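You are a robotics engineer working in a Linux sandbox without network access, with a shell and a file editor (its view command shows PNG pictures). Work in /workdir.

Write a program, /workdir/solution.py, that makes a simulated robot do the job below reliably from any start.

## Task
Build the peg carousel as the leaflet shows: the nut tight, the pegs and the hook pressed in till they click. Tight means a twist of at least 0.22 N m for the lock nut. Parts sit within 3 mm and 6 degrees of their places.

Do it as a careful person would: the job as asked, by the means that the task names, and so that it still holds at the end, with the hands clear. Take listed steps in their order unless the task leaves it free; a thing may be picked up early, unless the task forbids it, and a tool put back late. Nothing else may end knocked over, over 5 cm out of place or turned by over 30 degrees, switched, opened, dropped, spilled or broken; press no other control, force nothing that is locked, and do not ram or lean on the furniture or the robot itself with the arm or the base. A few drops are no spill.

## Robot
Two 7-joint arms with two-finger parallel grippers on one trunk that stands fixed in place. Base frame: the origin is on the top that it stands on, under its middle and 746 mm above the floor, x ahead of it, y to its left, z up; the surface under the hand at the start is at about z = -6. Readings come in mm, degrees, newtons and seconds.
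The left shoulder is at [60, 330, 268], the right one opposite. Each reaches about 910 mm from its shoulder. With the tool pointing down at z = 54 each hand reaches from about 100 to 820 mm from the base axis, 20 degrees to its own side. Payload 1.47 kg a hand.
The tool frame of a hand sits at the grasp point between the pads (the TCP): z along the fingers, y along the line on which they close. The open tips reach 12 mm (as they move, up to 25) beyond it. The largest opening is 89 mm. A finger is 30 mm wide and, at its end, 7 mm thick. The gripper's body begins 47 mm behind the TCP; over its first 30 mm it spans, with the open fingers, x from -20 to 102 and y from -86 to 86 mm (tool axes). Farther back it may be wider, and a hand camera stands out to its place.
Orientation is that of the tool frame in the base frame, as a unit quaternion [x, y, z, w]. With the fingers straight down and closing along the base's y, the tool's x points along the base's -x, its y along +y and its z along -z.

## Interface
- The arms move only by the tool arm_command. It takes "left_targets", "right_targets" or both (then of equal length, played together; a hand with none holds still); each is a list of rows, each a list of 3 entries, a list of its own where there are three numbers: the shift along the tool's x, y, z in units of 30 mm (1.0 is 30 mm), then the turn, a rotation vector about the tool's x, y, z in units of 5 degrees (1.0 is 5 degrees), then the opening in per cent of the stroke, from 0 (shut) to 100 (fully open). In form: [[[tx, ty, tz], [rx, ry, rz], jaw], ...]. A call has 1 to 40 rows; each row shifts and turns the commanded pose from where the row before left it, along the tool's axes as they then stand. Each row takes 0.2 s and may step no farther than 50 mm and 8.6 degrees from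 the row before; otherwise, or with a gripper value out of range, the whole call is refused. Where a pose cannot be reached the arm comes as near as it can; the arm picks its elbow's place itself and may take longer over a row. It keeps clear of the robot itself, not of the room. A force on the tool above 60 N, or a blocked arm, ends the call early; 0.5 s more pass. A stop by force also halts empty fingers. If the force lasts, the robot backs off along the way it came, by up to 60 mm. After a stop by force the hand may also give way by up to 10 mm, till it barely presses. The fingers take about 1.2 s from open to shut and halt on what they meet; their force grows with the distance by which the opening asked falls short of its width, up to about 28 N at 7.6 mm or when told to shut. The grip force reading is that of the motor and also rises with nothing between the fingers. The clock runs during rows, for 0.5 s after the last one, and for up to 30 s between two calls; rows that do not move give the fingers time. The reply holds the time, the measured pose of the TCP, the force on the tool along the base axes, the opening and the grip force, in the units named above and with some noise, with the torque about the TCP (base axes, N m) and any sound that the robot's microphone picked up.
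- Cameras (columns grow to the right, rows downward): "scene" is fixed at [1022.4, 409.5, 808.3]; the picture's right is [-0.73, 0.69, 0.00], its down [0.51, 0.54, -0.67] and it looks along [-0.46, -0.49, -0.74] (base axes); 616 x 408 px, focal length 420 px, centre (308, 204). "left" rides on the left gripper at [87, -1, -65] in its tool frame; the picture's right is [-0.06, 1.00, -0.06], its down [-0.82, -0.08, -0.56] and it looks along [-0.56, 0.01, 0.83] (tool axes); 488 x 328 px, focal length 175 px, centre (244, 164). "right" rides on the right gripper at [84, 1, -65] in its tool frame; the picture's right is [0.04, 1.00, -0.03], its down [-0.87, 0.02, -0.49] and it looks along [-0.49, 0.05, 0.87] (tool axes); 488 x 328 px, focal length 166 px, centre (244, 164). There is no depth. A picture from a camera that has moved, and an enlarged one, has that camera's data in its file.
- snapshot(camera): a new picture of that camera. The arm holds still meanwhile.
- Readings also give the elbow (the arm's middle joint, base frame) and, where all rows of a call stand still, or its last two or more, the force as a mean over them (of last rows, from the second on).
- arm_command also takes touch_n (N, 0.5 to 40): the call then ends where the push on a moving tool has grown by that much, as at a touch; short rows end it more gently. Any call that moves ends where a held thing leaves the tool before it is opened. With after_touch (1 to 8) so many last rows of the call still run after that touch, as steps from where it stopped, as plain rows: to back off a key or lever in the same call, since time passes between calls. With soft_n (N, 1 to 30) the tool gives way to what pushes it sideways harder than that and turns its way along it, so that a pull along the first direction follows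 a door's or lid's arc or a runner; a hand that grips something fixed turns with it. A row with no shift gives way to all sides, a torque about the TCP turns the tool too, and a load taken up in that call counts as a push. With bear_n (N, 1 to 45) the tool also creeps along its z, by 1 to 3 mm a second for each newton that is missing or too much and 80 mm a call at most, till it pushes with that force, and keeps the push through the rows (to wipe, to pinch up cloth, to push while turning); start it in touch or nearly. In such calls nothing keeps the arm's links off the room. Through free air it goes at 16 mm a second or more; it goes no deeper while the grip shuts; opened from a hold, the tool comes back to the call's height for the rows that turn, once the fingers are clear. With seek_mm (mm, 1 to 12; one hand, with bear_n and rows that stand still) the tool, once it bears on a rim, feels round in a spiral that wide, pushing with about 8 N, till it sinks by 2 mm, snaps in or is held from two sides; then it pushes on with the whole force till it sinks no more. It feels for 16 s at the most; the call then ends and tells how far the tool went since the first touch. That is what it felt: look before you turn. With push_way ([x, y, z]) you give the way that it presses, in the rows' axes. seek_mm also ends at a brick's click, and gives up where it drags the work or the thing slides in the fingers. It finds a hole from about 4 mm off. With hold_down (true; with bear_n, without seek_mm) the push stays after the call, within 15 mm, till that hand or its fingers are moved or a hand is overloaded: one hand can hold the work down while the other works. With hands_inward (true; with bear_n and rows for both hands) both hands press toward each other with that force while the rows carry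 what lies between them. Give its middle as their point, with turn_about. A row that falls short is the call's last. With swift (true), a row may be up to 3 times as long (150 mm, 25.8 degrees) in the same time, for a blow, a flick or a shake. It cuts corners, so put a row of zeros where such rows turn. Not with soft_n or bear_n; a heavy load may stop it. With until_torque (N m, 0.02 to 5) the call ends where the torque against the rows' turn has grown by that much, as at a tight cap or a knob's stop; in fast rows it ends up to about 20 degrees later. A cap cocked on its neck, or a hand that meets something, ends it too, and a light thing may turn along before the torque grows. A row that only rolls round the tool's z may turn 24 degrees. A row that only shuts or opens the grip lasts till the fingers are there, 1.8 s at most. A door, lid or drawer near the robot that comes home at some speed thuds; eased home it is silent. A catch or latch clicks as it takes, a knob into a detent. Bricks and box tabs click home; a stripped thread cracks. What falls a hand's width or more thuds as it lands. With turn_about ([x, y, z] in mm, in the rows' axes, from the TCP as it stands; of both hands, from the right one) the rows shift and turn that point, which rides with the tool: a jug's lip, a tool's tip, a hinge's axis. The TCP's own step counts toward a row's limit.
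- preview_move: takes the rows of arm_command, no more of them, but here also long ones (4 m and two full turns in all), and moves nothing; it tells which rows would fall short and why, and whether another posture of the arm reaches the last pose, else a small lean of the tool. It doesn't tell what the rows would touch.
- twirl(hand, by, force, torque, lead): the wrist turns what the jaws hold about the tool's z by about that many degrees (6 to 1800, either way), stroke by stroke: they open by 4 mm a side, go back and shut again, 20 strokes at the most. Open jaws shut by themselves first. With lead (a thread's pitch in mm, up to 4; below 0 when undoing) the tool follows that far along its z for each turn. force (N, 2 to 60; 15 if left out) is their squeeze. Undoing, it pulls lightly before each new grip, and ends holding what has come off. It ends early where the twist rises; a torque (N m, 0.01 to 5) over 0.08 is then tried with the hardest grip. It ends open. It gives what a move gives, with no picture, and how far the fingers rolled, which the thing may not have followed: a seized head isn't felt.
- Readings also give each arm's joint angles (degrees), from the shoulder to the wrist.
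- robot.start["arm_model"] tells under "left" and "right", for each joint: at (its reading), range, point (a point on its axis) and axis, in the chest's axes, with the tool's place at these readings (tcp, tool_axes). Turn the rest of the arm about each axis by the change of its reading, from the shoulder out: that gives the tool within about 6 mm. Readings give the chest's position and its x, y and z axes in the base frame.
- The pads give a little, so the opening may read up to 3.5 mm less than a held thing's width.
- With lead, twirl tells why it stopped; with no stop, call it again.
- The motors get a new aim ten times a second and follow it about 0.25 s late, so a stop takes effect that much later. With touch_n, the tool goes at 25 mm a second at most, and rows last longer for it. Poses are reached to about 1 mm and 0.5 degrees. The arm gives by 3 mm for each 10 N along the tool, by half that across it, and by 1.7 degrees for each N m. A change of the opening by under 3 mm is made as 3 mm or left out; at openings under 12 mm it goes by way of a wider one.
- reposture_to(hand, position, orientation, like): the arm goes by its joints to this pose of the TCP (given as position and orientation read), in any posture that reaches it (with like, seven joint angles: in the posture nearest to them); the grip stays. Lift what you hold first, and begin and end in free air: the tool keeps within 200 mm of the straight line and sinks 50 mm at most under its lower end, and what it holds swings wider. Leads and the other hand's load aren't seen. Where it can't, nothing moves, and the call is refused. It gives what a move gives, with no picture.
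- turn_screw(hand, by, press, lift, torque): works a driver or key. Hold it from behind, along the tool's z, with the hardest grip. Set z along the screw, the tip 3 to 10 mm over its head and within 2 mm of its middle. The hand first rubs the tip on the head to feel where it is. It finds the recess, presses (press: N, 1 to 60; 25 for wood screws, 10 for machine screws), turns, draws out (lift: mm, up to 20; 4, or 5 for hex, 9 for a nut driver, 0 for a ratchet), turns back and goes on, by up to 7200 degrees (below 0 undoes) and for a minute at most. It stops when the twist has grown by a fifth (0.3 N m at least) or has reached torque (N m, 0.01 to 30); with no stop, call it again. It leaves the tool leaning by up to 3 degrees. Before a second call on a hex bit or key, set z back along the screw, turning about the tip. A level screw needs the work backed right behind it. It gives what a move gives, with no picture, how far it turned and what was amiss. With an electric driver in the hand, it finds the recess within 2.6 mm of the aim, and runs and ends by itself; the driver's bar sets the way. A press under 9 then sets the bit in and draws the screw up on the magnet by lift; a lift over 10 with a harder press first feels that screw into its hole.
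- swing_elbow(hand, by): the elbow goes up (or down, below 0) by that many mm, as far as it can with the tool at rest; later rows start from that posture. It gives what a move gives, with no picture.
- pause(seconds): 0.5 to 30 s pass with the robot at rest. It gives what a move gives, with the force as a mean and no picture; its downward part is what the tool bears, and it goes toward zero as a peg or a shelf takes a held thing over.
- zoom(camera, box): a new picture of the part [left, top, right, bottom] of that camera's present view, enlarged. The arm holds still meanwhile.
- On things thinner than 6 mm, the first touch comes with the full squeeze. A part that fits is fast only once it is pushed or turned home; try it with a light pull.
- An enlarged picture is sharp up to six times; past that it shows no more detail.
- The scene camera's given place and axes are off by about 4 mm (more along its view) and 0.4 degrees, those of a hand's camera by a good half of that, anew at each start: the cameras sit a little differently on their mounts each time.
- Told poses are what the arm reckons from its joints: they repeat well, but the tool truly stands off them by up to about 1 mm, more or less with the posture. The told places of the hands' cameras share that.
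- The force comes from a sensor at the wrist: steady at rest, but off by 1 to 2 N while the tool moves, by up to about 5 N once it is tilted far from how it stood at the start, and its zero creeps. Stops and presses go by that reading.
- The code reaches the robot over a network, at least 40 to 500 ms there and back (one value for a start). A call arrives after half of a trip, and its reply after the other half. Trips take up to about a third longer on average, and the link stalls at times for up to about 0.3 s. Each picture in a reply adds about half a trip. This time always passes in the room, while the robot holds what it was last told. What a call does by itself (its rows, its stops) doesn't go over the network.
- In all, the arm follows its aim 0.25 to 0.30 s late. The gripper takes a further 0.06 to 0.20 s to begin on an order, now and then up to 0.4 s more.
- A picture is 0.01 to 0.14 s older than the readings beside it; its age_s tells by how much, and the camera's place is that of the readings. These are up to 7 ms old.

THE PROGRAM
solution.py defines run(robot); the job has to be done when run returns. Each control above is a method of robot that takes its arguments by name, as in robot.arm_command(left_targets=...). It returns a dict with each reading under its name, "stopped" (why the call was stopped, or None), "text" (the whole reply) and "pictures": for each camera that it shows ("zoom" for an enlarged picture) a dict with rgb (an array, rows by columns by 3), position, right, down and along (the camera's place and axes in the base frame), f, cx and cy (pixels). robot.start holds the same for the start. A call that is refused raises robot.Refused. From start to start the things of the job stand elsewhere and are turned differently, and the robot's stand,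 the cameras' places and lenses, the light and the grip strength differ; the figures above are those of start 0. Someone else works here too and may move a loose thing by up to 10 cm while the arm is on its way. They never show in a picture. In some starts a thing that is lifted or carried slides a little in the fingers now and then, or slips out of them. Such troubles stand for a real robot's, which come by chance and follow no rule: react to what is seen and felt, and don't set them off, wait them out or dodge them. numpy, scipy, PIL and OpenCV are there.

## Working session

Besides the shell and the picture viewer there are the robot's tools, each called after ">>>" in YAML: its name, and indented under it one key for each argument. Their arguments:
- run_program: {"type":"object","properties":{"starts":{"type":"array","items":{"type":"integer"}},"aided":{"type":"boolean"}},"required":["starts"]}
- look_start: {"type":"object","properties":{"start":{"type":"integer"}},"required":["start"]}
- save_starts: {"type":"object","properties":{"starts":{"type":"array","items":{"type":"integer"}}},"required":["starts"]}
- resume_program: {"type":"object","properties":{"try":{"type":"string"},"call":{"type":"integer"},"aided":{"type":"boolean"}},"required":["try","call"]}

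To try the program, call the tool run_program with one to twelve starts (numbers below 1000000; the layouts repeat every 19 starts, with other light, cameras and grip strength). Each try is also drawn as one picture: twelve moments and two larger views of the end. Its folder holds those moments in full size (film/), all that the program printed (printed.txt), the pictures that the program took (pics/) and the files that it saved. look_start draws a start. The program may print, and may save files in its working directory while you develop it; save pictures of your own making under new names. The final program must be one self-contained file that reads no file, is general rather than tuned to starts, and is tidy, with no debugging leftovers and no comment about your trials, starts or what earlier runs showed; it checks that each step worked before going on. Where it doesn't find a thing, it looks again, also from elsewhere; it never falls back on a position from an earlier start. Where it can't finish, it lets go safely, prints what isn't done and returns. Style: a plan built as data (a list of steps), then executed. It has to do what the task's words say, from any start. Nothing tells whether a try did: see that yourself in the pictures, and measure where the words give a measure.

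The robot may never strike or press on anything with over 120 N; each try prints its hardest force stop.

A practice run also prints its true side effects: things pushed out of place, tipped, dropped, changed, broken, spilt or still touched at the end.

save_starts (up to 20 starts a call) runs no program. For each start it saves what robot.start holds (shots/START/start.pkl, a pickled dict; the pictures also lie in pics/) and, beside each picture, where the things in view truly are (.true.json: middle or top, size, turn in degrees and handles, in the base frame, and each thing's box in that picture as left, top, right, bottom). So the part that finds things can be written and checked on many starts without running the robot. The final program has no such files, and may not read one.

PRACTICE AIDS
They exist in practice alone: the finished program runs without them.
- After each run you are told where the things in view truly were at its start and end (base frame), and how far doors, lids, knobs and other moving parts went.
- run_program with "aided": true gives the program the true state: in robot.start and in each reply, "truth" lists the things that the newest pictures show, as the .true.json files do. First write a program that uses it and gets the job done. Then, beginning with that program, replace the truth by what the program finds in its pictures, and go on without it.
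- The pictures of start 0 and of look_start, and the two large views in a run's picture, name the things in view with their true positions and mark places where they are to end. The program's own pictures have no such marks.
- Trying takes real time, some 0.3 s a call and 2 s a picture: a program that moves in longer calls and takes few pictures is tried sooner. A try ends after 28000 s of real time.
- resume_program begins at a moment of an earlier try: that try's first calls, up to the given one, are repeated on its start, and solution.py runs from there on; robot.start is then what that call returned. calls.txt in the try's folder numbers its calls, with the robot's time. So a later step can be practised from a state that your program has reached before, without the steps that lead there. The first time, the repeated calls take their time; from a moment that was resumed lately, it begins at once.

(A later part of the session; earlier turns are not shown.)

```bash
cd /workdir && sed -n 1,330p src/i_cell.py
```

```text
# ---------------------------------------------------------------- the robot at work

# Areas of the board, as ranges of x and y: its two halves, and the nooks in which a part can hide.
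HALVES = (((-30, 420), (-205, 240)), ((-460, 30), (-205, 240)))
NOOKS = (((-140, 140), (-140, 140)), ((140, 360), (-110, 30)), ((140, 360), (40, 210)))
NUT_STROKE = 240
TIGHT, TWIST = 0.22, 0.4   # the least twist for the nut, and the one aimed at (N m)
TAPS = [shift(x, y) for x, y in ((0, 0), (1.1, 0), (-0.6, 1), (-0.6, -1), (0.6, 1), (-1.1, 0), (0.6, -1), (0, 0))]
WIGGLE = [angle * np.eye(6)[axis] for axis in (4, 3, 5, 4) for angle in (2, 0, -2, -2, 0, 2)]


class Cell:
    """Both hands, and what they can do."""

    def __init__(self, robot):
        self.link = Link(robot)
        self.hands = [Hand(self.link, side) for side in ("left", "right")]
        self.scene = self.planner = None
        self.expected = sum(kind.count for kind in KINDS)

    def set_board(self, board):
        """Begins the scene. Until the table has been surveyed, the room over it and round the leaflet is kept clear."""
        leaflet = glimpse_leaflet(board, self.link.robot.start["pictures"]["scene"])
        self.scene = Scene(board, [box(900, 900, (TABLE_TOP, 0)).at(board)]
                           + [leaflet.at(pose(x * board[:3, 0])) for x in (-15, 15)])
        self.planner = Planner(self.scene, self.hands)
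        for hand in self.hands:
            hand.walls = BEYOND.at(board)

    # ------------------------------------------------------------ moving

    def travel(self, hand, goal):
        """Takes a hand to a pose in free air; if need be, by way of the air over the hub or of its post."""
        hand.leave()
        hand.aim, overhead = goal, pose(self.scene.board[:3, 3] + (0, 0, 170), goal[:3, :3])
        if not self.swing(hand, goal) and not any(self.swing(hand, via) and self.swing(hand, goal)
                                                  for via in (overhead, self.post(hand))):
            raise Trouble(f"the {hand.side} arm has no free way")

    def swing(self, hand, goal):
        """Swings an arm to a pose; tells whether there was a way."""
        if norm(untwist(inv(hand.pose) @ goal)) > 12:
            route = self.planner.route(hand, goal)
            if route is None:
                return False
            hand.settle(route[0], 6)
            hand.jump(*route[1:])
        hand.settle(goal, 3)
        return True

    def post(self, hand):
        """The pose, out of the other hand's way, from which a hand watches the carousel."""
        things, angles = self.scene.things(), lattice((490, 450, 410), (78, 66, 90, 102), (58, 50, 42))
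        tools = np.array([hand.facing(self.scene.board[:3, 3], *some) for some in angles * (1, hand.sign, 1)])
        gaps = np.minimum(hand.postures(tools, things)[1], room(things, tools, hand.width) / 2)
        return tools[np.argmin(np.abs(angles - angles[0]) @ (0.03, 0.05, 0.1) + 8 * nearness(gaps, 8) + 99 * (gaps <= 0))]

    def retire(self, hand):
        """Takes a hand to its post. If it has no way there, the other goes first, or else it feels its way a little."""
        other, post = self.planner.other(hand), self.post(hand)
        hand.leave()
        if not (self.swing(hand, post) or self.swing(other, self.post(other)) and self.swing(hand, post)):
            toward = (post - hand.pose)[:3, 3]
            hand.move(pose(60 * toward / max(norm(toward), 60)) @ hand.pose, touch_n=5)
        self.travel(hand, post)

    def come_in(self, hand):
        """Brings a hand in that is near or past the table's end; from past it, high over what may stand there."""
        board = self.scene.board
        here = inv(board) @ hand.pose
        x, y, z = here[:3, 3]
        if x > 500:
            hand.open(0)
            over = [(700, z, 0, 0), (700, max(z, 400), 10, 0), (680, 530, 30, 0), (470, 520, 20, 40)]
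            for x, z, tilt, yaw in over if x > 595 else [(480, z, 0, 0)]:
                hand.settle(board @ shift(x, y, z) @ turn(y=-tilt) @ turn(z=-yaw) @ pose(axes=here[:3, :3]), 6, touch_n=6)

    def make_way(self, hand):
        self.retire(self.planner.other(hand))

    def stand_clear(self):
        for hand in self.hands:
            hand.leave()
        for hand in sorted(self.hands, key=lambda hand: -hand.sign * hand.pose[1, 3]):
            self.retire(hand)

    # ------------------------------------------------------------ looking

    def find_hub(self):
        """Looks for the hub's white top, from where the hands are and then from farther out."""
        middle = np.array([550, 0, -6 - TABLE_TOP])
        for ahead, hand in product((0, 70, 70), self.hands):
            if hand.sign * hand.pose[1, 3] < 420:
                hand.settle(shift(ahead, 0.3 * ahead * hand.sign) @ hand.pose, 3)
            photo = hand.photograph(middle[None], margin=1000)
            quality, board = spot_hub(photo, middle, 380, 2, range(60, 120, 10))
            note(1, 'hub spotted', quality, board[:3, 3])
            if quality > 0.78:
                self.set_board(board)
                self.come_in(self.hands[0])
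                return self.stand_clear()
        raise Trouble("the hub is not in view")

    def calibrate(self):
        """Fits the hub's pose, and the errors of both cameras and both arms, to pictures from many sides."""
        near, sightings = self.scene.hub[:3, 3], []
        for k, hand in enumerate(self.hands):
            outward, whites = heading(near - hand.shoulder), []
            views = [hand.facing(near, distance, outward + hand.sign * azimuth, polar)
                     for distance, azimuth, polar in ((230, 120, 55), (180, 110, 20), (230, 0, -15), (180, -110, 20))]
            for view in views + [self.post(hand)]:
                if np.isfinite(hand.effort(view, self.scene.things())[0]):
                    self.travel(hand, view)
                    photo = hand.photograph(near[None], margin=55)
                    T, white, quality = measure_hub(photo, near)
                    note(2, 'sighting', quality)
                    if quality > 0.75:
                        sightings.append((k, photo.T, inv(photo.T) @ T))
                        whites.append(white)
            if len(whites) < 3:
                raise Trouble(f"the {hand.side} camera does not show the hub clearly")
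            hand.white = np.median(whites, 0)

        def unpack(x):
            return pose(x[:3]) @ turn(z=x[3]), [(pose(v[:3]), twist(v[3:])) for v in x[4:].reshape(2, 9)]

        def misfit(x):
            board, errors = unpack(x)
            left = np.array([untwist(inv(board) @ errors[k][0] @ camera @ errors[k][1] @ seen)
                             for k, camera, seen in sightings])
            left[:, 5] = wrap(left[:, 5], 60)
            return np.r_[(left / (0.4, 0.4, 0.4, 0.5, 0.5, 0.15)).ravel(),
                         x[4:] / np.tile((0.5, 0.5, 0.5, 2, 2, 6, 0.25, 0.25, 0.25), 2)]

        first = sightings[0][1] @ sightings[0][2]
        fit = least_squares(misfit, np.r_[first[:3, 3], heading(first[:, 0]), np.zeros(18)])
        note(1, 'calibrated', fit.x, fit.fun.std())
        board, errors = unpack(fit.x)
        self.set_board(board)
        for hand, error in zip(self.hands, errors):
            hand.arm_error, hand.camera_error = error

    def look(self, hand, points, distance, count, tiles=1):
        """Photos of the points from several sides."""
        self.make_way(hand)
        hand.leave()
        hand.open(STROKE)
        photos = []
        for _ in range(3 * count):
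            try:
                self.travel(hand, self.planner.vantage(hand, points, distance, photos))
            except Trouble:
                note(1, 'TROUBLE vantage')
                hand.shunned += [hand.aim] * 3
                continue
            photos.append(hand.photograph(points, tiles, 25))
            if len(photos) == count:
                return photos
        raise Trouble(f"the {hand.side} hand has too few places to look from")

    def watch(self, points):
        """A photo of the points by each hand, from where it is."""
        return [hand.photograph(points).behind(self.planner.other(hand).shape) for hand in self.hands]

    def inspect(self):
        self.scene.inspect(self.watch(np.concatenate([arm.skin for arm in self.scene.arms.values()])))

    def survey(self, *areas):
        """Looks over areas of the board, checks the loose parts known there and finds the others."""
        scene, albums, is_first = self.scene, [], len(areas) > 1
        for area in areas:
            low, high = np.transpose(area)
            hand, size = self.hands[int(sum(area[0]) < 0)], norm(high - low)
            floor = apply(scene.board, lattice(*np.linspace(low + 25, high - 25, 15).T, [MAT_TOP + 8]))
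            albums.append(self.look(hand, floor[scene.jig.distance(floor) > 2], 130 + 0.4 * size, 4, 1 + int(size > 400)))
            if hand.wood is None:
                hand.white, hand.wood = learn_palette(scene.board, [photo.behind(scene.jig) for photo in albums[-1]])
            for photo in albums[-1]:
                photo.white, photo.wood = hand.white, hand.wood
        if is_first:
            photos = sum(albums, [])
            scene.furniture = [find_leaflet(scene.board, photos)]
            scene.furniture += find_cloth(scene.board, [photo.behind(scene.solids) for photo in photos])
        for area, photos in zip(areas, albums):
            region = box(*area, 200).at(scene.board)
            for part in [part for part in scene.loose if region.distance(part.middle) < 0]:
                scene.confirm(part, photos)
            photos = [photo.behind(scene.things(*scene.loose)) for photo in photos]
            note(1, 'survey', area, keep=(area, photos, scene))
            scene.loose += find_racked(scene.board, photos, scene.parts)
            for kind in (HOOK, ARM, YELLOW, RED, NUT):
                scene.loose += search(kind, scene, area, photos)
        note(1, 'found', [sum(part.kind is kind for part in scene.parts) for kind in KINDS])

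    def survey_round(self, part):
        x, y, _ = apply(inv(self.scene.board), part.middle)
        self.survey(((x - 140, x + 140), np.clip((y - 140, y + 140), *HALVES[0][1])))

    def take_stock(self, kind):
        """Searches on as long as a part has gone missing or none of this kind is at hand."""
        scene = self.scene
        for area in NOOKS + HALVES:
            if len(scene.parts) < self.expected or not any(part.kind is kind for part in scene.loose):
                self.survey(area)
        self.expected = len(scene.parts)

    def follow(self, part, photos, **options):
        """Updates a loose part's pose and tells how it has changed."""
        before = part.T
        if not self.scene.confirm(part, photos, **options):
            self.survey_round(part)
            raise Trouble(f"the {part.kind.name} is no longer where it was seen")
        return part.T @ inv(before)

    def examine(self, part):
        """Takes a close look at a part that lies about."""
        if not part.racked:
            self.follow(part, self.look(self.planner.by_side(part)[0], part.skin[::4], 210, 2))

    def check_seat(self, part, spoke):
        """Tells whether a part sits in its seat, and if so counts it as built in."""
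        scene, kind = self.scene, part.kind
        photos = self.watch(np.r_[part.skin, scene.hub_corners])
        T = scene.refit(part, photos, slack=(2, 2, 4, 3, 3, 4), shape=kind.top)
        if T is None or abs(T[2, 3] - part.T[2, 3]) > 4:
            return False
        scene.built[kind, spoke], part.racked = part, True
        scene.inspect(photos)
        return True

    def check_grip(self, hand, photos):
        """Measures how the load lies in the fingers."""
        load, tool = hand.load, hand.pose
        play = 5 if load.pinch.is_round else 1
        T = self.scene.refit(Part(load.kind, tool @ load.T), photos, slack=(5, 0.6, 5, play, 15, play),
                             reaches=(9, 7, 5, 3, 2, 1.5, 1), pivot=tool @ pose((load.T @ load.pinch.frame)[:3, 3]))
        if T is None:
            raise Trouble(f"the {load.kind.name} does not lie in the fingers as it was taken")
        load.T = inv(tool) @ T

    # ------------------------------------------------------------ handling

    def take(self, part, reach):
        """Picks a loose part up, and returns the hand that holds it."""
        hand, middle = reach.hand, part.middle
        note(1, 'take', part.kind.name, apply(inv(self.scene.board), middle), hand.side, 'cost', reach.cost, 'w', reach.load.pinch.width, reach.opening, 'tilt', arccos(-reach.way[-1][2, 2]), len(reach.way), len(reach.exit), truth=part)
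        part.misses += 1
        self.make_way(hand)
        self.travel(hand, reach.way[0])
        hand.open(reach.opening)
        change = self.follow(part, [hand.photograph(part.skin)], slack=(4, 4, 0.05, 0.05, 0.05, 6), pivot=pose(middle))
        if norm(part.middle - middle) > 5:
            raise Trouble(f"the {part.kind.name} has been moved")
        hand.enter(change @ reach.way)
        hand.grasp(part, reach.load.pinch)
        self.scene.loose.remove(part)
        hand.exit = list(change @ reach.exit)
        hand.leave()
        return hand

    def fetch(self, part, seat):
        """Looks at a part and picks it up, after many misses with any grip; if it lies badly, frees it instead."""
        self.examine(part)
        reach = self.planner.pick(part, seat if part.misses < 4 else None)
        if reach is None or (part.misses > 2 and not part.racked):
            part.misses = 0 if reach else part.misses + 1
            self.free(part)
        return self.take(part, reach)

    def free(self, part):
        """Does one thing toward getting at a part: lays a neighbour aside, or rakes the part into the open."""
        planner, name = self.planner, part.kind.name
        neighbour = planner.in_the_way(part, Planner.pick)
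        raking = None if neighbour else planner.raking(part)
        if raking:
            self.rake(part, *raking)
            raise Trouble(f"the {name} had to be raked out first")
        neighbour = neighbour or planner.in_the_way(part, Planner.raking)
        if neighbour is None:
            raise Trouble(f"the fingers cannot get at the {name}")
        self.examine(neighbour)
        reach = planner.pick(neighbour)
        if reach:
            self.put_down(self.take(neighbour, reach))
        raise Trouble(f"a {neighbour.kind.name} lay in the way of the {name}")

    def rake(self, part, hand, reach, on_top, way):
        """Draws a part along with the shut fingers, or with an arm borrowed from the hub."""
        note(1, 'rake', part.kind.name, hand.side, bool(reach), on_top, (inv(self.scene.board) @ way)[2:, :3, 3])
        if reach:
            arm = self.scene.built.pop(RAKE)
            self.scene.loose.append(arm)
            self.take(arm, reach)
            self.check_grip(hand, self.watch(apply(hand.pose, hand.load.skin)))
            way = way @ reach.load.T @ inv(hand.load.T)
        self.make_way(hand)
        self.travel(hand, way[0])
        if not reach:
            hand.open(0)
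        hand.enter(way[:4])
        if on_top:
            hand.move(shift(z=-6) @ hand.pose, touch_n=3)
            hand.move(shift(z=-2.5) @ hand.pose)
        hand.move(way[4] @ inv(way[3]) @ hand.pose, touch_n=8 if on_top else 6)
        hand.exit[0] = way[1] @ inv(way[4]) @ hand.pose
        hand.leave()
        if reach:
            self.put_down(hand)
        self.survey_round(part)

    def hand_over(self, giver, seat):
        """Passes the load to the other hand, which takes it so that it can seat it."""
        load, meeting = giver.load, self.planner.meeting(giver, giver.load, seat)
        if meeting is None:
            raise Trouble(f"the {load.kind.name} has to be taken anew")
        place, reach = meeting
        taker, planned = reach.hand, Part(load.kind, place @ load.T)
        note(1, 'handover', apply(inv(self.scene.board), place[:3, 3]), place[:3, 2], reach.way[0][:3, 2], reach.cost)
        self.travel(giver, place)
        taker.open(reach.opening)
        self.travel(taker, reach.way[0])
        self.check_grip(giver, self.watch(planned.skin))
        part = Part(load.kind, giver.pose @ load.T)
        way = part.T @ inv(planned.T) @ reach.way
        if (room(giver.shape, way, reach.opening).min() < 0
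                or taker.arm_room(self.scene.things(), taker.chain.follow(taker.joints, way)).min() < 1):
            raise Trouble(f"the {load.kind.name} has slid too far to be passed on")
        taker.enter(way)
```

```bash
cd /workdir && sed -n 330,530p src/i_cell.py; cat src/j_run.py
```

```text
        taker.enter(way)
        taker.grasp(part, reach.load.pinch)
        giver.open(load.pinch.width + OPENINGS[0])
        taker.exit, giver.exit = [], [giver.pose @ shift(z=-STANDOFF)]
        giver.leave()
        return taker

    def put_down(self, hand):
        """Lays the load on a free spot of the mat."""
        hand.leave()
        self.make_way(hand)
        load, tool = hand.load, self.planner.resting(hand, hand.load)
        self.travel(hand, shift(z=20) @ tool @ shift(z=-STANDOFF))
        hand.exit = [hand.pose]
        if not hand.move(shift(z=8) @ tool, touch_n=3):
            hand.move(shift(z=-1) @ tool, touch_n=3)
        self.scene.loose.append(Part(load.kind, hand.pose @ load.T))
        hand.open(load.pinch.width + OPENINGS[0])
        hand.leave()

    def insert(self, hand, spoke):
        """Lowers the load into its seat and lets it go."""
        scene, load, kind = self.scene, hand.load, hand.load.kind
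        place = self.planner.seating(hand, load, scene.seat(kind, spoke))
        if place is None:
            raise Trouble(f"the {kind.name} cannot be seated as it is held")
        spin, clicks = inv(scene.seat(kind, spoke)) @ place, self.link.clicks

        def above(height):
            return shift(z=height) @ scene.seat(kind, spoke) @ spin @ inv(load.T)

        def height():
            return (hand.pose @ load.T - scene.seat(kind, spoke))[2, 3]

        self.make_way(hand)
        self.travel(hand, above(kind.entry + 36))
        hand.move(above(kind.entry + 18), touch_n=5)
        photos = self.watch(np.r_[apply(hand.pose, load.skin), apply(place, kind.skin), scene.hub_corners])
        self.check_grip(hand, photos)
        scene.inspect([photo.behind(load.bulk.at(hand.pose)) for photo in photos])
        hand.exit = [above(max(kind.entry, 15) + HOVER)]
        for aside in TAPS:
            hand.settle(aside @ above(kind.entry + 3), 0.35, touch_n=4)
            hand.move(aside @ above(-0.5), touch_n=4)
            note(1, 'lowered', height(), (hand.pose @ load.T - scene.seat(kind, spoke))[:2, 3], hand.reading('contact_force'))
            if height() < 0.6 * kind.entry:
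                break
        down = (-hand.pose[2, :3]).tolist()
        if height() > 2:
            hand.play(np.zeros((5, 6)), bear_n=9, push_way=down, **({"seek_mm": 3} if height() > 0.6 * kind.entry else {}))
            note(1, 'sought', height(), (hand.pose @ load.T - scene.seat(kind, spoke))[:2, 3])
        if 2 < height() < kind.entry - 4:
            hand.play(WIGGLE, bear_n=14, push_way=down)
            note(1, 'wiggled', height(), (hand.pose @ load.T - scene.seat(kind, spoke))[:2, 3])
        if height() > 4:
            raise Trouble(f"the {kind.name} does not go into its seat")
        hand.open(load.pinch.width + RELEASE)
        hand.leave()
        if not self.check_seat(Part(kind, scene.seat(kind, spoke) @ spin, clicked=self.link.clicks > clicks), spoke):
            raise Trouble(f"the {kind.name} does not sit in its seat")

    # ------------------------------------------------------------ the steps of the job

    def place(self, kind, spoke=0):
        """Fetches a part and sets it into its seat, unless it is there already."""
        scene = self.scene
        if len(scene.parts) < self.expected and (kind, spoke) not in scene.built:
            self.stand_clear()
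            self.check_seat(Part(kind, scene.seat(kind, spoke)), spoke)
        if (kind, spoke) in scene.built:
            return
        self.take_stock(kind)
        wanted, seat = [part for part in scene.loose if part.kind is kind], scene.seat(kind, spoke)
        if not wanted:
            raise Trouble(f"no {kind.name} is to be seen")
        hand = self.fetch(self.planner.easiest(wanted), seat)
        if self.planner.seating(hand, hand.load, seat) is None:
            hand = self.hand_over(hand, seat)
        self.insert(hand, spoke)

    def uncover(self):
        """Frees the parts that lie too far under the rack for the fingers, while an arm can still serve as a rake."""
        scene = self.scene
        self.place(*RAKE)
        self.take_stock(NUT)
        for part in scene.loose:
            if not part.racked and scene.jig.distance(part.skin + (0, 0, 48)).min() < 0:
                self.examine(part)
                if not self.planner.without(scene.loose).pick(part):
                    self.free(part)

    def tighten(self):
        """One hand keeps the carousel from turning while the other screws the nut down and twists it tight."""
        scene, nut = self.scene, self.scene.built[NUT, 0]
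        hand, middle, astride = self.planner.screwing()
        helper = self.planner.other(hand)
        note(1, 'screwing', hand.side, arccos(-astride[2, 2]), apply(inv(scene.board), astride[:3, 3]))
        self.make_way(hand)
        self.travel(hand, shift(z=HOVER) @ middle @ turn(z=-NUT_STROKE / 2))
        self.travel(helper, astride @ shift(z=-STANDOFF))
        helper.open(38)
        helper.enter([helper.pose, astride])
        helper.open(26.5)
        hand.exit, felt = [hand.pose], [0]
        left = (nut.T[2, 3] - scene.hub[2, 3] - NUT_HOME) / LEAD * 360
        while max(felt) < TWIST and len(felt) < 4 and left > -1400:
            start = middle @ turn(z=-NUT_STROKE / 2)
            hand.open(46)
            hand.roll(-NUT_STROKE / 2 - untwist(inv(middle) @ hand.pose)[5], 24)
            hand.settle(start, 1, touch_n=5)
            zero = hand.reading("torque")[2]
            hand.open(0)
            if abs(hand.width - 35) > 3:
                raise Trouble("the fingers do not hold the nut by its knob")
            if hand.roll(NUT_STROKE, 24 if left > 2 * NUT_STROKE else 6, bear_n=3, until_torque=0.12):
                felt.append(hand.wrench(TWIST, zero))
            left -= NUT_STROKE
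            middle[2, 3] = hand.pose[2, 3]
            note(1, 'stroke', left, middle[2, 3] - scene.hub[2, 3] - 5 - tip(36), helper.reading('contact_force'))
        hand.open(46)
        helper.open(38)
        hand.exit = [shift(z=HOVER) @ hand.pose]
        self.stand_clear()
        photos = self.watch(apply(scene.hub, lattice((-120, 120), (-120, 120), [0])))
        nut.T = scene.hub @ shift(z=NUT_HOME + 1)
        scene.inspect(photos)
        T = scene.refit(nut, photos, slack=(1, 1, 6, 0.1, 0.1, 0.1))
        if T is not None:
            nut.T = T
        if max(felt) < 1.15 * TIGHT or nut.T[2, 3] - scene.hub[2, 3] > NUT_HOME + 2:
            raise Trouble("the nut is not down and tight")

    def press(self, kind, spoke=0):
        """Presses a part in with the fingertips till it clicks. Outer pegs would tip the carousel: it is held down."""
        scene, part = self.scene, self.scene.built[kind, spoke]
        if part.clicked:
            return
        stands = self.planner.pressing(part, [scene.built[YELLOW, (spoke + k) % 6] for k in (2, 3, 4) if kind is RED])
        if len(stands) == 1:
            self.make_way(stands[0][0])
        else:
            self.stand_clear()
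        planned = [rest.T for _, rest, _ in stands]
        for hand, _, tool in stands:
            self.travel(hand, shift(z=HOVER + 45 * (kind is HOOK)) @ tool)
            hand.open(22 * (kind is HOOK))
        self.inspect()
        clicks = self.link.clicks
        for (hand, rest, tool), before in zip(stands, planned):
            tool = pose(rest.T[:3, 3] - before[:3, 3]) @ tool
            hand.rest_on(tool, 14 * (rest is not part))
        for force in (16, 28, 40):
            hand.move(pose(45 * hand.plumb) @ hand.pose, touch_n=force)
            note(1, 'pressed', force, (hand.pose - tool)[:3, 3], [h.reading('contact_force') for h in self.hands])
            part.clicked = self.link.clicks > clicks
            if part.clicked:
                break
        hand.open(22 * (kind is HOOK))
        for hand, _, _ in reversed(stands):
            hand.leave()
        if not part.clicked:
            raise Trouble(f"the {kind.name} did not click")

    def straighten(self, spoke):
        """Sets an arm straight in its socket: the fingers shut where its end belongs, while the hub is held down."""
        scene = self.scene
        self.stand_clear()
        self.inspect()
        if scene.askew(spoke) < 1:
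            return
        (holder, _, tool), astride = self.planner.straightening(spoke)
        hand = self.planner.other(holder)
        holder.open(0)
        hand.open(ASTRIDE)
        self.travel(hand, scene.seat(ARM, spoke) @ astride @ shift(z=-STANDOFF))
        self.travel(holder, shift(z=HOVER) @ tool)
        holder.rest_on(tool, 18)
        self.inspect()
        note(1, 'straighten', spoke, hand.side, arccos(-astride[2, 2]), heading(scene.hub[:, 0]), np.array([scene.askew(k) for k in range(6)]))
        hand.enter([hand.pose, scene.seat(ARM, spoke) @ astride])
        hand.open(0)
        hand.open(ASTRIDE)
        scene.arms[spoke].T = scene.seat(ARM, spoke)
        self.stand_clear()
        self.inspect()
        note(1, 'straightened', heading(scene.hub[:, 0]), np.array([scene.askew(k) for k in range(6)]))
        if scene.askew(spoke) > 1.5:
            raise Trouble("the arm is not yet straight")

    def recover(self):
        """After a trouble: both hands back to free air, and empty."""
        for hand in sorted(self.hands, key=lambda hand: hand.load is not None):
            hand.shunned.append(hand.aim)
            if hand.load is None and hand.jaw == 0 and hand.width > 2:
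                hand.open(hand.width + OPENINGS[0])
            hand.leave()
        for hand in self.hands:
            if hand.load:
                self.put_down(hand)


# ---------------------------------------------------------------- the plan

Step = namedtuple("Step", "name action arguments", defaults=[()])
SPOKES = (3, 4, 2, 5, 1, 0)
ATTEMPTS = 20


def each_spoke(name, action, kind):
    return [Step(f"{name} {kind.name} {count}", action, (kind, spoke)) for count, spoke in enumerate(SPOKES, 1)]


PLAN = [
    Step("find the hub", Cell.find_hub),
    Step("measure the hub", Cell.calibrate),
    Step("find the parts", Cell.survey, HALVES),
    *each_spoke("set in", Cell.place, ARM),
    Step("free what lies under the rack", Cell.uncover),
    Step("set the lock nut on", Cell.place, (NUT,)),
    Step("tighten the lock nut", Cell.tighten),
    *each_spoke("set in", Cell.place, YELLOW),
    *each_spoke("press in", Cell.press, YELLOW),
    *each_spoke("set in", Cell.place, RED),
    *each_spoke("press in", Cell.press, RED),
    Step("set the hook on", Cell.place, (HOOK,)),
    Step("press the hook in", Cell.press, (HOOK,)),
    *(Step(f"straighten arm {count}", Cell.straighten, (spoke,)) for count, spoke in enumerate(SPOKES, 1)),
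    Step("take the hands away", Cell.stand_clear),
]


def attempt(cell, step):
    """Tries a step till it works; tells whether it did. A measurement with too little in view counts as a trouble."""
    for hand in cell.hands:
        hand.shunned.clear()
    for count in range(ATTEMPTS):
        try:
            if count or step is PLAN[-1]:
                cell.recover()
            step.action(cell, *step.arguments)
            return True
        except (Trouble, ValueError, LookupError, cv2.error) as trouble:
            note(1, '' if isinstance(trouble, Trouble) else 'EXC ' + traceback.format_exc())
            print(f"{step.name}: {trouble}")
    return False


def run(robot):
    cell = Cell(robot)
    for index, step in enumerate(PLAN):
        if not attempt(cell, step):
            if cell.scene:
                attempt(cell, PLAN[-1])
            print("Not done:", ", ".join(step.name for step in PLAN[index:]))
            return
    print("The carousel is built.")
```

>>> run_program:
  starts: [130,133,135,136,138,151]
  aided: true

```text
start 130: the program ran to its end; ended at 342 s after 180 calls; force stops 0; side effects: none; picture: runs/034_start130/film.png
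truly, at the start (base frame, mm): carousel arm middle [550.0, -342.0, 22.0], turned 85.0 degrees; carousel arm middle [508.0, -338.0, 22.0], turned 85.0 degrees; carousel arm middle [466.0, -334.0, 22.0], turned 85.0 degrees; carousel arm middle [512.0, -460.0, 7.0], turned 12.0 degrees; carousel arm middle [400.0, -221.0, 12.0], turned -32.0 degrees; carousel arm middle [341.0, -322.0, 22.0], turned 85.0 degrees; hanging peg middle [388.0, 170.0, 46.0], turned -78.0 degrees; hanging peg middle [484.0, 209.0, 46.0], turned 121.0 degrees; hanging peg middle [429.0, 118.0, 46.0], turned 87.0 degrees; hanging peg middle [479.0, 161.0, 46.0], turned 169.0 degrees; hanging peg middle [600.0, 110.0, 15.0], turned -118.0 degrees; hanging peg middle [623.0, 177.0, 15.0], turned 98.0 degrees; hanging peg middle [392.0, 218.0, 46.0], turned -179.0 degrees; hanging peg middle [526.0, 63.0, 15.0], turned -9.0 degrees; hanging peg middle [438.0, 213.0, 46.0], turned 157.0 degrees; hanging peg middle [434.0, 166.0, 46.0], turned 168.0 degrees
truly, at the end (base frame, mm): carousel arm middle [550.0, -342.0, 22.0], turned 85.0 degrees; carousel arm middle [508.0, -338.0, 22.0], turned 85.0 degrees; carousel arm middle [466.0, -334.0, 22.0], turned 85.0 degrees; carousel arm middle [557.0, -225.0, 19.0], turned 176.0 degrees; carousel arm middle [400.0, -221.0, 12.0], turned -33.0 degrees; carousel arm middle [341.0, -322.0, 22.0], turned 85.0 degrees; hanging peg middle [388.0, 170.0, 46.0], turned -78.0 degrees; hanging peg middle [484.0, 209.0, 46.0], turned 121.0 degrees; hanging peg middle [429.0, 118.0, 46.0], turned 87.0 degrees; hanging peg middle [479.0, 161.0, 46.0], turned 169.0 degrees; hanging peg middle [600.0, 110.0, 15.0], turned -118.0 degrees; hanging peg middle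 [623.0, 177.0, 15.0], turned 98.0 degrees; hanging peg middle [392.0, 218.0, 46.0], turned -179.0 degrees; hanging peg middle [527.0, 61.0, 15.0], turned -76.0 degrees; hanging peg middle [438.0, 213.0, 46.0], turned 157.0 degrees; hanging peg middle [434.0, 166.0, 46.0], turned 168.0 degrees
DRAG arm [-0.00 0.01 -1.00] tilt 25 pull [-34.8 3.29] top [0.06 -0.57] mid [0.04 -0.28]
DRAG arm [-0.15 0.00 0.99] tilt 0 pull [-28.5 20.3] top [0.45 -0.14] mid [0.17 -0.56]
DRAG peg [-0.99 0.07 0.09] tilt 0 pull [28.5 -20.3] top [-0.09 -3.29] mid [0.28 -2.24]
no way peg
TENON [-0.00 0.01 -1.00] [0.00 -0.01 -1.00] [-0.76 -0.14 0.02 0.56 -0.05 -0.44]
end 354 s 180 calls

start 133: the program ran to its end; ended at 366 s after 226 calls; force stops 0; side effects: none; picture: runs/034_start133/film.png
truly, at the start (base frame, mm): carousel arm middle [629.0, -293.0, 20.0], turned 86.0 degrees; carousel arm middle [657.0, -102.0, 11.0], turned 84.0 degrees; carousel arm middle [572.0, -192.0, 19.0], turned -118.0 degrees; carousel arm middle [503.0, -284.0, 20.0], turned 86.0 degrees; carousel arm middle [373.0, -362.0, -1.0], turned 142.0 degrees; carousel arm middle [535.0, -404.0, 6.0], turned -13.0 degrees; hanging peg middle [704.0, 224.0, 8.0], turned 49.0 degrees; hanging peg middle [548.0, 208.0, 45.0], turned 79.0 degrees; hanging peg middle [635.0, 236.0, 14.0], turned -80.0 degrees; hanging peg middle [552.0, 256.0, 45.0], turned 139.0 degrees; hanging peg middle [598.0, 253.0, 45.0], turned 70.0 degrees; hanging peg middle [503.0, 212.0, 45.0], turned 83.0 degrees; hanging peg middle [506.0, 260.0, 45.0], turned -81.0 degrees; hanging peg middle [453.0, 167.0, 45.0], turned 89.0 degrees; hanging peg middle [594.0, 205.0, 45.0], turned 45.0 degrees; hanging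 peg middle [545.0, 161.0, 45.0], turned -171.0 degrees
truly, at the end (base frame, mm): carousel arm middle [629.0, -293.0, 20.0], turned 86.0 degrees; carousel arm middle [435.0, -163.0, 18.0], turned 146.0 degrees; carousel arm middle [572.0, -192.0, 19.0], turned -118.0 degrees; carousel arm middle [503.0, -284.0, 20.0], turned 86.0 degrees; carousel arm middle [376.0, -361.0, 0.0], turned 141.0 degrees; carousel arm middle [535.0, -404.0, 6.0], turned -13.0 degrees; hanging peg middle [704.0, 224.0, 8.0], turned 49.0 degrees; hanging peg middle [548.0, 208.0, 45.0], turned 79.0 degrees; hanging peg middle [646.0, 236.0, 14.0], turned -78.0 degrees; hanging peg middle [552.0, 256.0, 45.0], turned 139.0 degrees; hanging peg middle [598.0, 253.0, 45.0], turned 70.0 degrees; hanging peg middle [503.0, 212.0, 45.0], turned 83.0 degrees; hanging peg middle [506.0, 260.0, 45.0], turned -81.0 degrees; hanging peg middle [453.0, 167.0, 45.0], turned 89.0 degrees; hanging peg middle [594.0, 205.0, 45.0], turned 45.0 degrees; hanging peg middle [545.0, 161.0, 45.0], turned -171.0 degrees
DRAG arm [-0.15 0.01 0.99] tilt 0 pull [-19.7 -29.0] top [-24.5 -3.94] mid [-15.7 -4.12]
DRAG arm [-0.14 -0.18 0.97] tilt 0 pull [-29.0 19.7] top [2.25 0.53] mid [3.05 1.60]
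DRAG peg [0.97 0.23 0.10] tilt 0 pull [5.80 79.8] top [9.65 -1.71] mid [10.5 -1.55]
DRAG hook [0.08 -0.99 -0.10] tilt 0 pull [-30.9 -45.5] top [-1.12 1.19] mid [1.52 -0.51]
no way peg
TENON [0.11 -0.99 -0.02] [0.12 -0.99 0.01] [-1.56 5.77 -0.10 0.13 -0.50 -6.36]
end 385 s 226 calls

start 135: the program ran to its end; ended at 373 s after 212 calls; force stops 0; side effects: none; picture: runs/034_start135/film.png
truly, at the start (base frame, mm): carousel arm middle [563.0, -134.0, 25.0], turned -98.0 degrees; carousel arm middle [516.0, -100.0, 25.0], turned 77.0 degrees; carousel arm middle [475.0, -91.0, 25.0], turned 77.0 degrees; carousel arm middle [457.0, 9.0, 16.0], turned -20.0 degrees; carousel arm middle [393.0, -72.0, 25.0], turned 77.0 degrees; carousel arm middle [352.0, -63.0, 25.0], turned 77.0 degrees; hanging peg middle [552.0, 398.0, 50.0], turned 172.0 degrees; hanging peg middle [518.0, 455.0, 50.0], turned -153.0 degrees; hanging peg middle [452.0, 372.0, 50.0], turned 109.0 degrees; hanging peg middle [542.0, 351.0, 50.0], turned -13.0 degrees; hanging peg middle [608.0, 435.0, 50.0], turned 1.0 degrees; hanging peg middle [644.0, 336.0, 19.0], turned -134.0 degrees; hanging peg middle [449.0, 493.0, 18.0], turned 77.0 degrees; hanging peg middle [587.0, 341.0, 50.0], turned -106.0 degrees; hanging peg middle [635.0, 406.0, 19.0], turned -151.0 degrees; hanging peg middle [593.0, 308.0, 19.0], turned 163.0 degrees
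truly, at the end (base frame, mm): carousel arm middle [561.0, -132.0, 30.0], turned -80.0 degrees; carousel arm middle [516.0, -100.0, 25.0], turned 77.0 degrees; carousel arm middle [475.0, -91.0, 25.0], turned 77.0 degrees; carousel arm middle [576.0, 6.0, 23.0], turned -13.0 degrees; carousel arm middle [393.0, -72.0, 25.0], turned 77.0 degrees; carousel arm middle [352.0, -63.0, 25.0], turned 77.0 degrees; hanging peg middle [552.0, 398.0, 50.0], turned 172.0 degrees; hanging peg middle [518.0, 455.0, 50.0], turned -153.0 degrees; hanging peg middle [452.0, 372.0, 50.0], turned 109.0 degrees; hanging peg middle [542.0, 351.0, 50.0], turned -13.0 degrees; hanging peg middle [608.0, 435.0, 50.0], turned 1.0 degrees; hanging peg middle [644.0, 336.0, 19.0], turned -134.0 degrees; hanging peg middle [449.0, 493.0, 18.0], turned 77.0 degrees; hanging peg middle [587.0, 341.0, 50.0], turned -106.0 degrees; hanging peg middle [629.0, 413.0, 19.0], turned 130.0 degrees; hanging peg middle [593.0, 308.0, 19.0], turned 163.0 degrees
no way peg
DRAG arm [0.04 -0.02 1.00] tilt 0 pull [-23.7 -25.7] top [7.06 0.85] mid [-1.33 2.24]
DRAG arm [-0.15 0.05 0.99] tilt 0 pull [-25.7 23.7] top [-9.96 17.3] mid [-3.59 29.8]
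DRAG peg [-1.00 -0.02 0.10] tilt 0 pull [23.7 25.7] top [-3.30 2.56] mid [-5.46 6.11]
DRAG hook [0.00 -0.00 1.00] tilt 0 pull [-23.7 -25.7] top [-0.69 0.04] mid [-0.16 -0.06]
TENON [0.12 -0.99 -0.00] [0.10 -0.99 -0.00] [-1.59 4.68 0.08 -0.23 -0.12 -6.04]
end 393 s 212 calls

start 136: the program ran to its end; ended at 334 s after 200 calls; force stops 0; side effects: none; picture: runs/034_start136/film.png
truly, at the start (base frame, mm): carousel arm middle [637.0, -277.0, 20.0], turned 98.0 degrees; carousel arm middle [563.0, -226.0, 19.0], turned -98.0 degrees; carousel arm middle [459.0, -207.0, 10.0], turned 175.0 degrees; carousel arm middle [512.0, -294.0, 20.0], turned 98.0 degrees; carousel arm middle [470.0, -299.0, 20.0], turned 98.0 degrees; carousel arm middle [454.0, -392.0, 5.0], turned -164.0 degrees; hanging peg middle [506.0, 156.0, 44.0], turned -70.0 degrees; hanging peg middle [651.0, 176.0, 1.0], turned -91.0 degrees; hanging peg middle [369.0, 137.0, 44.0], turned -157.0 degrees; hanging peg middle [460.0, 150.0, 44.0], turned 146.0 degrees; hanging peg middle [522.0, 259.0, 13.0], turned -89.0 degrees; hanging peg middle [553.0, 170.0, 13.0], turned -132.0 degrees; hanging peg middle [526.0, 210.0, 13.0], turned 178.0 degrees; hanging peg middle [362.0, 185.0, 44.0], turned 167.0 degrees; hanging peg middle [456.0, 101.0, 13.0], turned -2.0 degrees; hanging peg middle [447.0, 245.0, 44.0], turned -32.0 degrees
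truly, at the end (base frame, mm): carousel arm middle [637.0, -277.0, 20.0], turned 98.0 degrees; carousel arm middle [569.0, -217.0, 19.0], turned -101.0 degrees; carousel arm middle [460.0, -207.0, 10.0], turned 175.0 degrees; carousel arm middle [512.0, -294.0, 20.0], turned 98.0 degrees; carousel arm middle [470.0, -299.0, 20.0], turned 98.0 degrees; carousel arm middle [461.0, -406.0, 2.0], turned -163.0 degrees; hanging peg middle [506.0, 156.0, 44.0], turned -70.0 degrees; hanging peg middle [651.0, 176.0, 1.0], turned -91.0 degrees; hanging peg middle [369.0, 137.0, 44.0], turned -157.0 degrees; hanging peg middle [460.0, 150.0, 44.0], turned 146.0 degrees; hanging peg middle [522.0, 259.0, 13.0], turned -89.0 degrees; hanging peg middle [553.0, 170.0, 13.0], turned -132.0 degrees; hanging peg middle [526.0, 208.0, 13.0], turned -113.0 degrees; hanging peg middle [362.0, 185.0, 44.0], turned 167.0 degrees; hanging peg middle [456.0, 100.0, 13.0], turned -71.0 degrees; hanging peg middle [447.0, 245.0, 44.0], turned -32.0 degrees
no way peg
DRAG arm [0.05 0.01 1.00] tilt 0 pull [13.3 32.4] top [2.97 8.53] mid [5.74 8.38]
DRAG peg [-0.98 0.16 0.09] tilt 0 pull [32.4 -13.3] top [-0.80 -2.35] mid [-0.32 -2.16]
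DRAG arm [-0.27 -0.04 0.96] tilt 0 pull [32.4 -13.3] top [14.6 -22.2] mid [6.95 -14.3]
DRAG hook [-0.00 0.00 1.00] tilt 0 pull [-27.7 -21.4] top [-60.7 -32.7] mid [-28.7 -15.1]
end 355 s 200 calls

start 138: the program ran to its end; ended at 376 s after 186 calls; force stops 0; side effects: none; picture: runs/034_start138/film.png
truly, at the start (base frame, mm): carousel arm middle [640.0, -295.0, 19.0], turned 94.0 degrees; carousel arm middle [598.0, -298.0, 19.0], turned 94.0 degrees; carousel arm middle [511.0, -304.0, 9.0], turned 157.0 degrees; carousel arm middle [687.0, -383.0, -3.0], turned 18.0 degrees; carousel arm middle [617.0, -189.0, 9.0], turned -150.0 degrees; carousel arm middle [386.0, -350.0, 4.0], turned 95.0 degrees; hanging peg middle [400.0, 185.0, 43.0], turned 54.0 degrees; hanging peg middle [443.0, 236.0, 43.0], turned -131.0 degrees; hanging peg middle [569.0, 241.0, 12.0], turned 30.0 degrees; hanging peg middle [495.0, 143.0, 43.0], turned -111.0 degrees; hanging peg middle [397.0, 233.0, 43.0], turned 5.0 degrees; hanging peg middle [541.0, 146.0, 43.0], turned -20.0 degrees; hanging peg middle [534.0, 241.0, 43.0], turned -66.0 degrees; hanging peg middle [403.0, 137.0, 43.0], turned 174.0 degrees; hanging peg middle [538.0, 194.0, 43.0], turned 12.0 degrees; hanging peg middle [574.0, 181.0, 12.0], turned -168.0 degrees
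truly, at the end (base frame, mm): carousel arm middle [640.0, -295.0, 19.0], turned 94.0 degrees; carousel arm middle [598.0, -298.0, 19.0], turned 94.0 degrees; carousel arm middle [511.0, -304.0, 9.0], turned 157.0 degrees; carousel arm middle [687.0, -383.0, -3.0], turned 18.0 degrees; carousel arm middle [617.0, -189.0, 9.0], turned -150.0 degrees; carousel arm middle [428.0, -172.0, 16.0], turned 154.0 degrees; hanging peg middle [400.0, 185.0, 43.0], turned 54.0 degrees; hanging peg middle [443.0, 236.0, 43.0], turned -131.0 degrees; hanging peg middle [569.0, 241.0, 12.0], turned 30.0 degrees; hanging peg middle [495.0, 143.0, 43.0], turned -111.0 degrees; hanging peg middle [397.0, 233.0, 43.0], turned 5.0 degrees; hanging peg middle [541.0, 146.0, 43.0], turned -20.0 degrees; hanging peg middle [534.0, 241.0, 43.0], turned -66.0 degrees; hanging peg middle [403.0, 137.0, 43.0], turned 174.0 degrees; hanging peg middle [538.0, 194.0, 43.0], turned 12.0 degrees; hanging peg middle [584.0, 154.0, 11.0], turned -57.0 degrees
DRAG arm [-0.00 -0.00 -1.00] tilt 25 pull [-19.4 29.2] top [-12.2 22.7] mid [-10.3 22.7]
no way arm
DRAG peg [-1.00 0.01 0.10] tilt 0 pull [-35.6 -71.7] top [-3.65 -17.8] mid [-25.2 -43.4]
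DRAG peg [-0.99 -0.14 0.10] tilt 0 pull [19.4 -29.2] top [4.93 -16.0] mid [9.67 -26.0]
TENON [0.00 -0.01 -1.00] [0.01 0.02 -1.00] [-1.05 0.15 0.28 -0.68 0.18 0.05]
end 377 s 186 calls

start 151: the program ran to its end; ended at 338 s after 196 calls; force stops 0; side effects: none; picture: runs/034_start151/film.png
truly, at the start (base frame, mm): carousel arm middle [649.0, -289.0, 26.0], turned 91.0 degrees; carousel arm middle [676.0, -139.0, 10.0], turned -165.0 degrees; carousel arm middle [578.0, -239.0, 26.0], turned -114.0 degrees; carousel arm middle [469.0, -195.0, 16.0], turned 170.0 degrees; carousel arm middle [481.0, -293.0, 26.0], turned 91.0 degrees; carousel arm middle [439.0, -294.0, 26.0], turned 91.0 degrees; hanging peg middle [430.0, 201.0, 50.0], turned 24.0 degrees; hanging peg middle [475.0, 249.0, 50.0], turned -62.0 degrees; hanging peg middle [521.0, 250.0, 50.0], turned -170.0 degrees; hanging peg middle [522.0, 154.0, 50.0], turned 0.0 degrees; hanging peg middle [567.0, 251.0, 50.0], turned -145.0 degrees; hanging peg middle [605.0, 217.0, 19.0], turned 123.0 degrees; hanging peg middle [477.0, 153.0, 50.0], turned 25.0 degrees; hanging peg middle [600.0, 252.0, 19.0], turned -108.0 degrees; hanging peg middle [363.0, 128.0, 7.0], turned -7.0 degrees; hanging peg middle [429.0, 249.0, 50.0], turned 22.0 degrees
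truly, at the end (base frame, mm): carousel arm middle [649.0, -289.0, 26.0], turned 91.0 degrees; carousel arm middle [676.0, -139.0, 10.0], turned -165.0 degrees; carousel arm middle [577.0, -203.0, 25.0], turned -114.0 degrees; carousel arm middle [469.0, -195.0, 16.0], turned 170.0 degrees; carousel arm middle [481.0, -293.0, 26.0], turned 91.0 degrees; carousel arm middle [439.0, -294.0, 26.0], turned 91.0 degrees; hanging peg middle [430.0, 201.0, 50.0], turned 24.0 degrees; hanging peg middle [475.0, 249.0, 50.0], turned -62.0 degrees; hanging peg middle [521.0, 250.0, 50.0], turned -170.0 degrees; hanging peg middle [522.0, 154.0, 50.0], turned 0.0 degrees; hanging peg middle [567.0, 251.0, 50.0], turned -145.0 degrees; hanging peg middle [605.0, 217.0, 19.0], turned 123.0 degrees; hanging peg middle [477.0, 153.0, 50.0], turned 25.0 degrees; hanging peg middle [600.0, 252.0, 19.0], turned -108.0 degrees; hanging peg middle [371.0, 123.0, 7.0], turned -29.0 degrees; hanging peg middle [429.0, 249.0, 50.0], turned 22.0 degrees
DRAG peg [0.31 0.94 0.10] tilt 0 pull [18.1 -30.0] top [-4.15 -0.84] mid [7.83 -4.52]
DRAG arm [0.06 0.03 1.00] tilt 0 pull [-0.67 35.0] top [-0.89 35.1] mid [-0.59 35.5]
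no way arm
DRAG peg [-1.00 -0.00 0.10] tilt 0 pull [18.1 -30.0] top [0.02 0.20] mid [1.00 0.29]
DRAG hook [0.03 -1.00 -0.09] tilt 0 pull [-35.0 -0.67] top [0.51 1.01] mid [0.79 0.91]
end 351 s 196 calls
```

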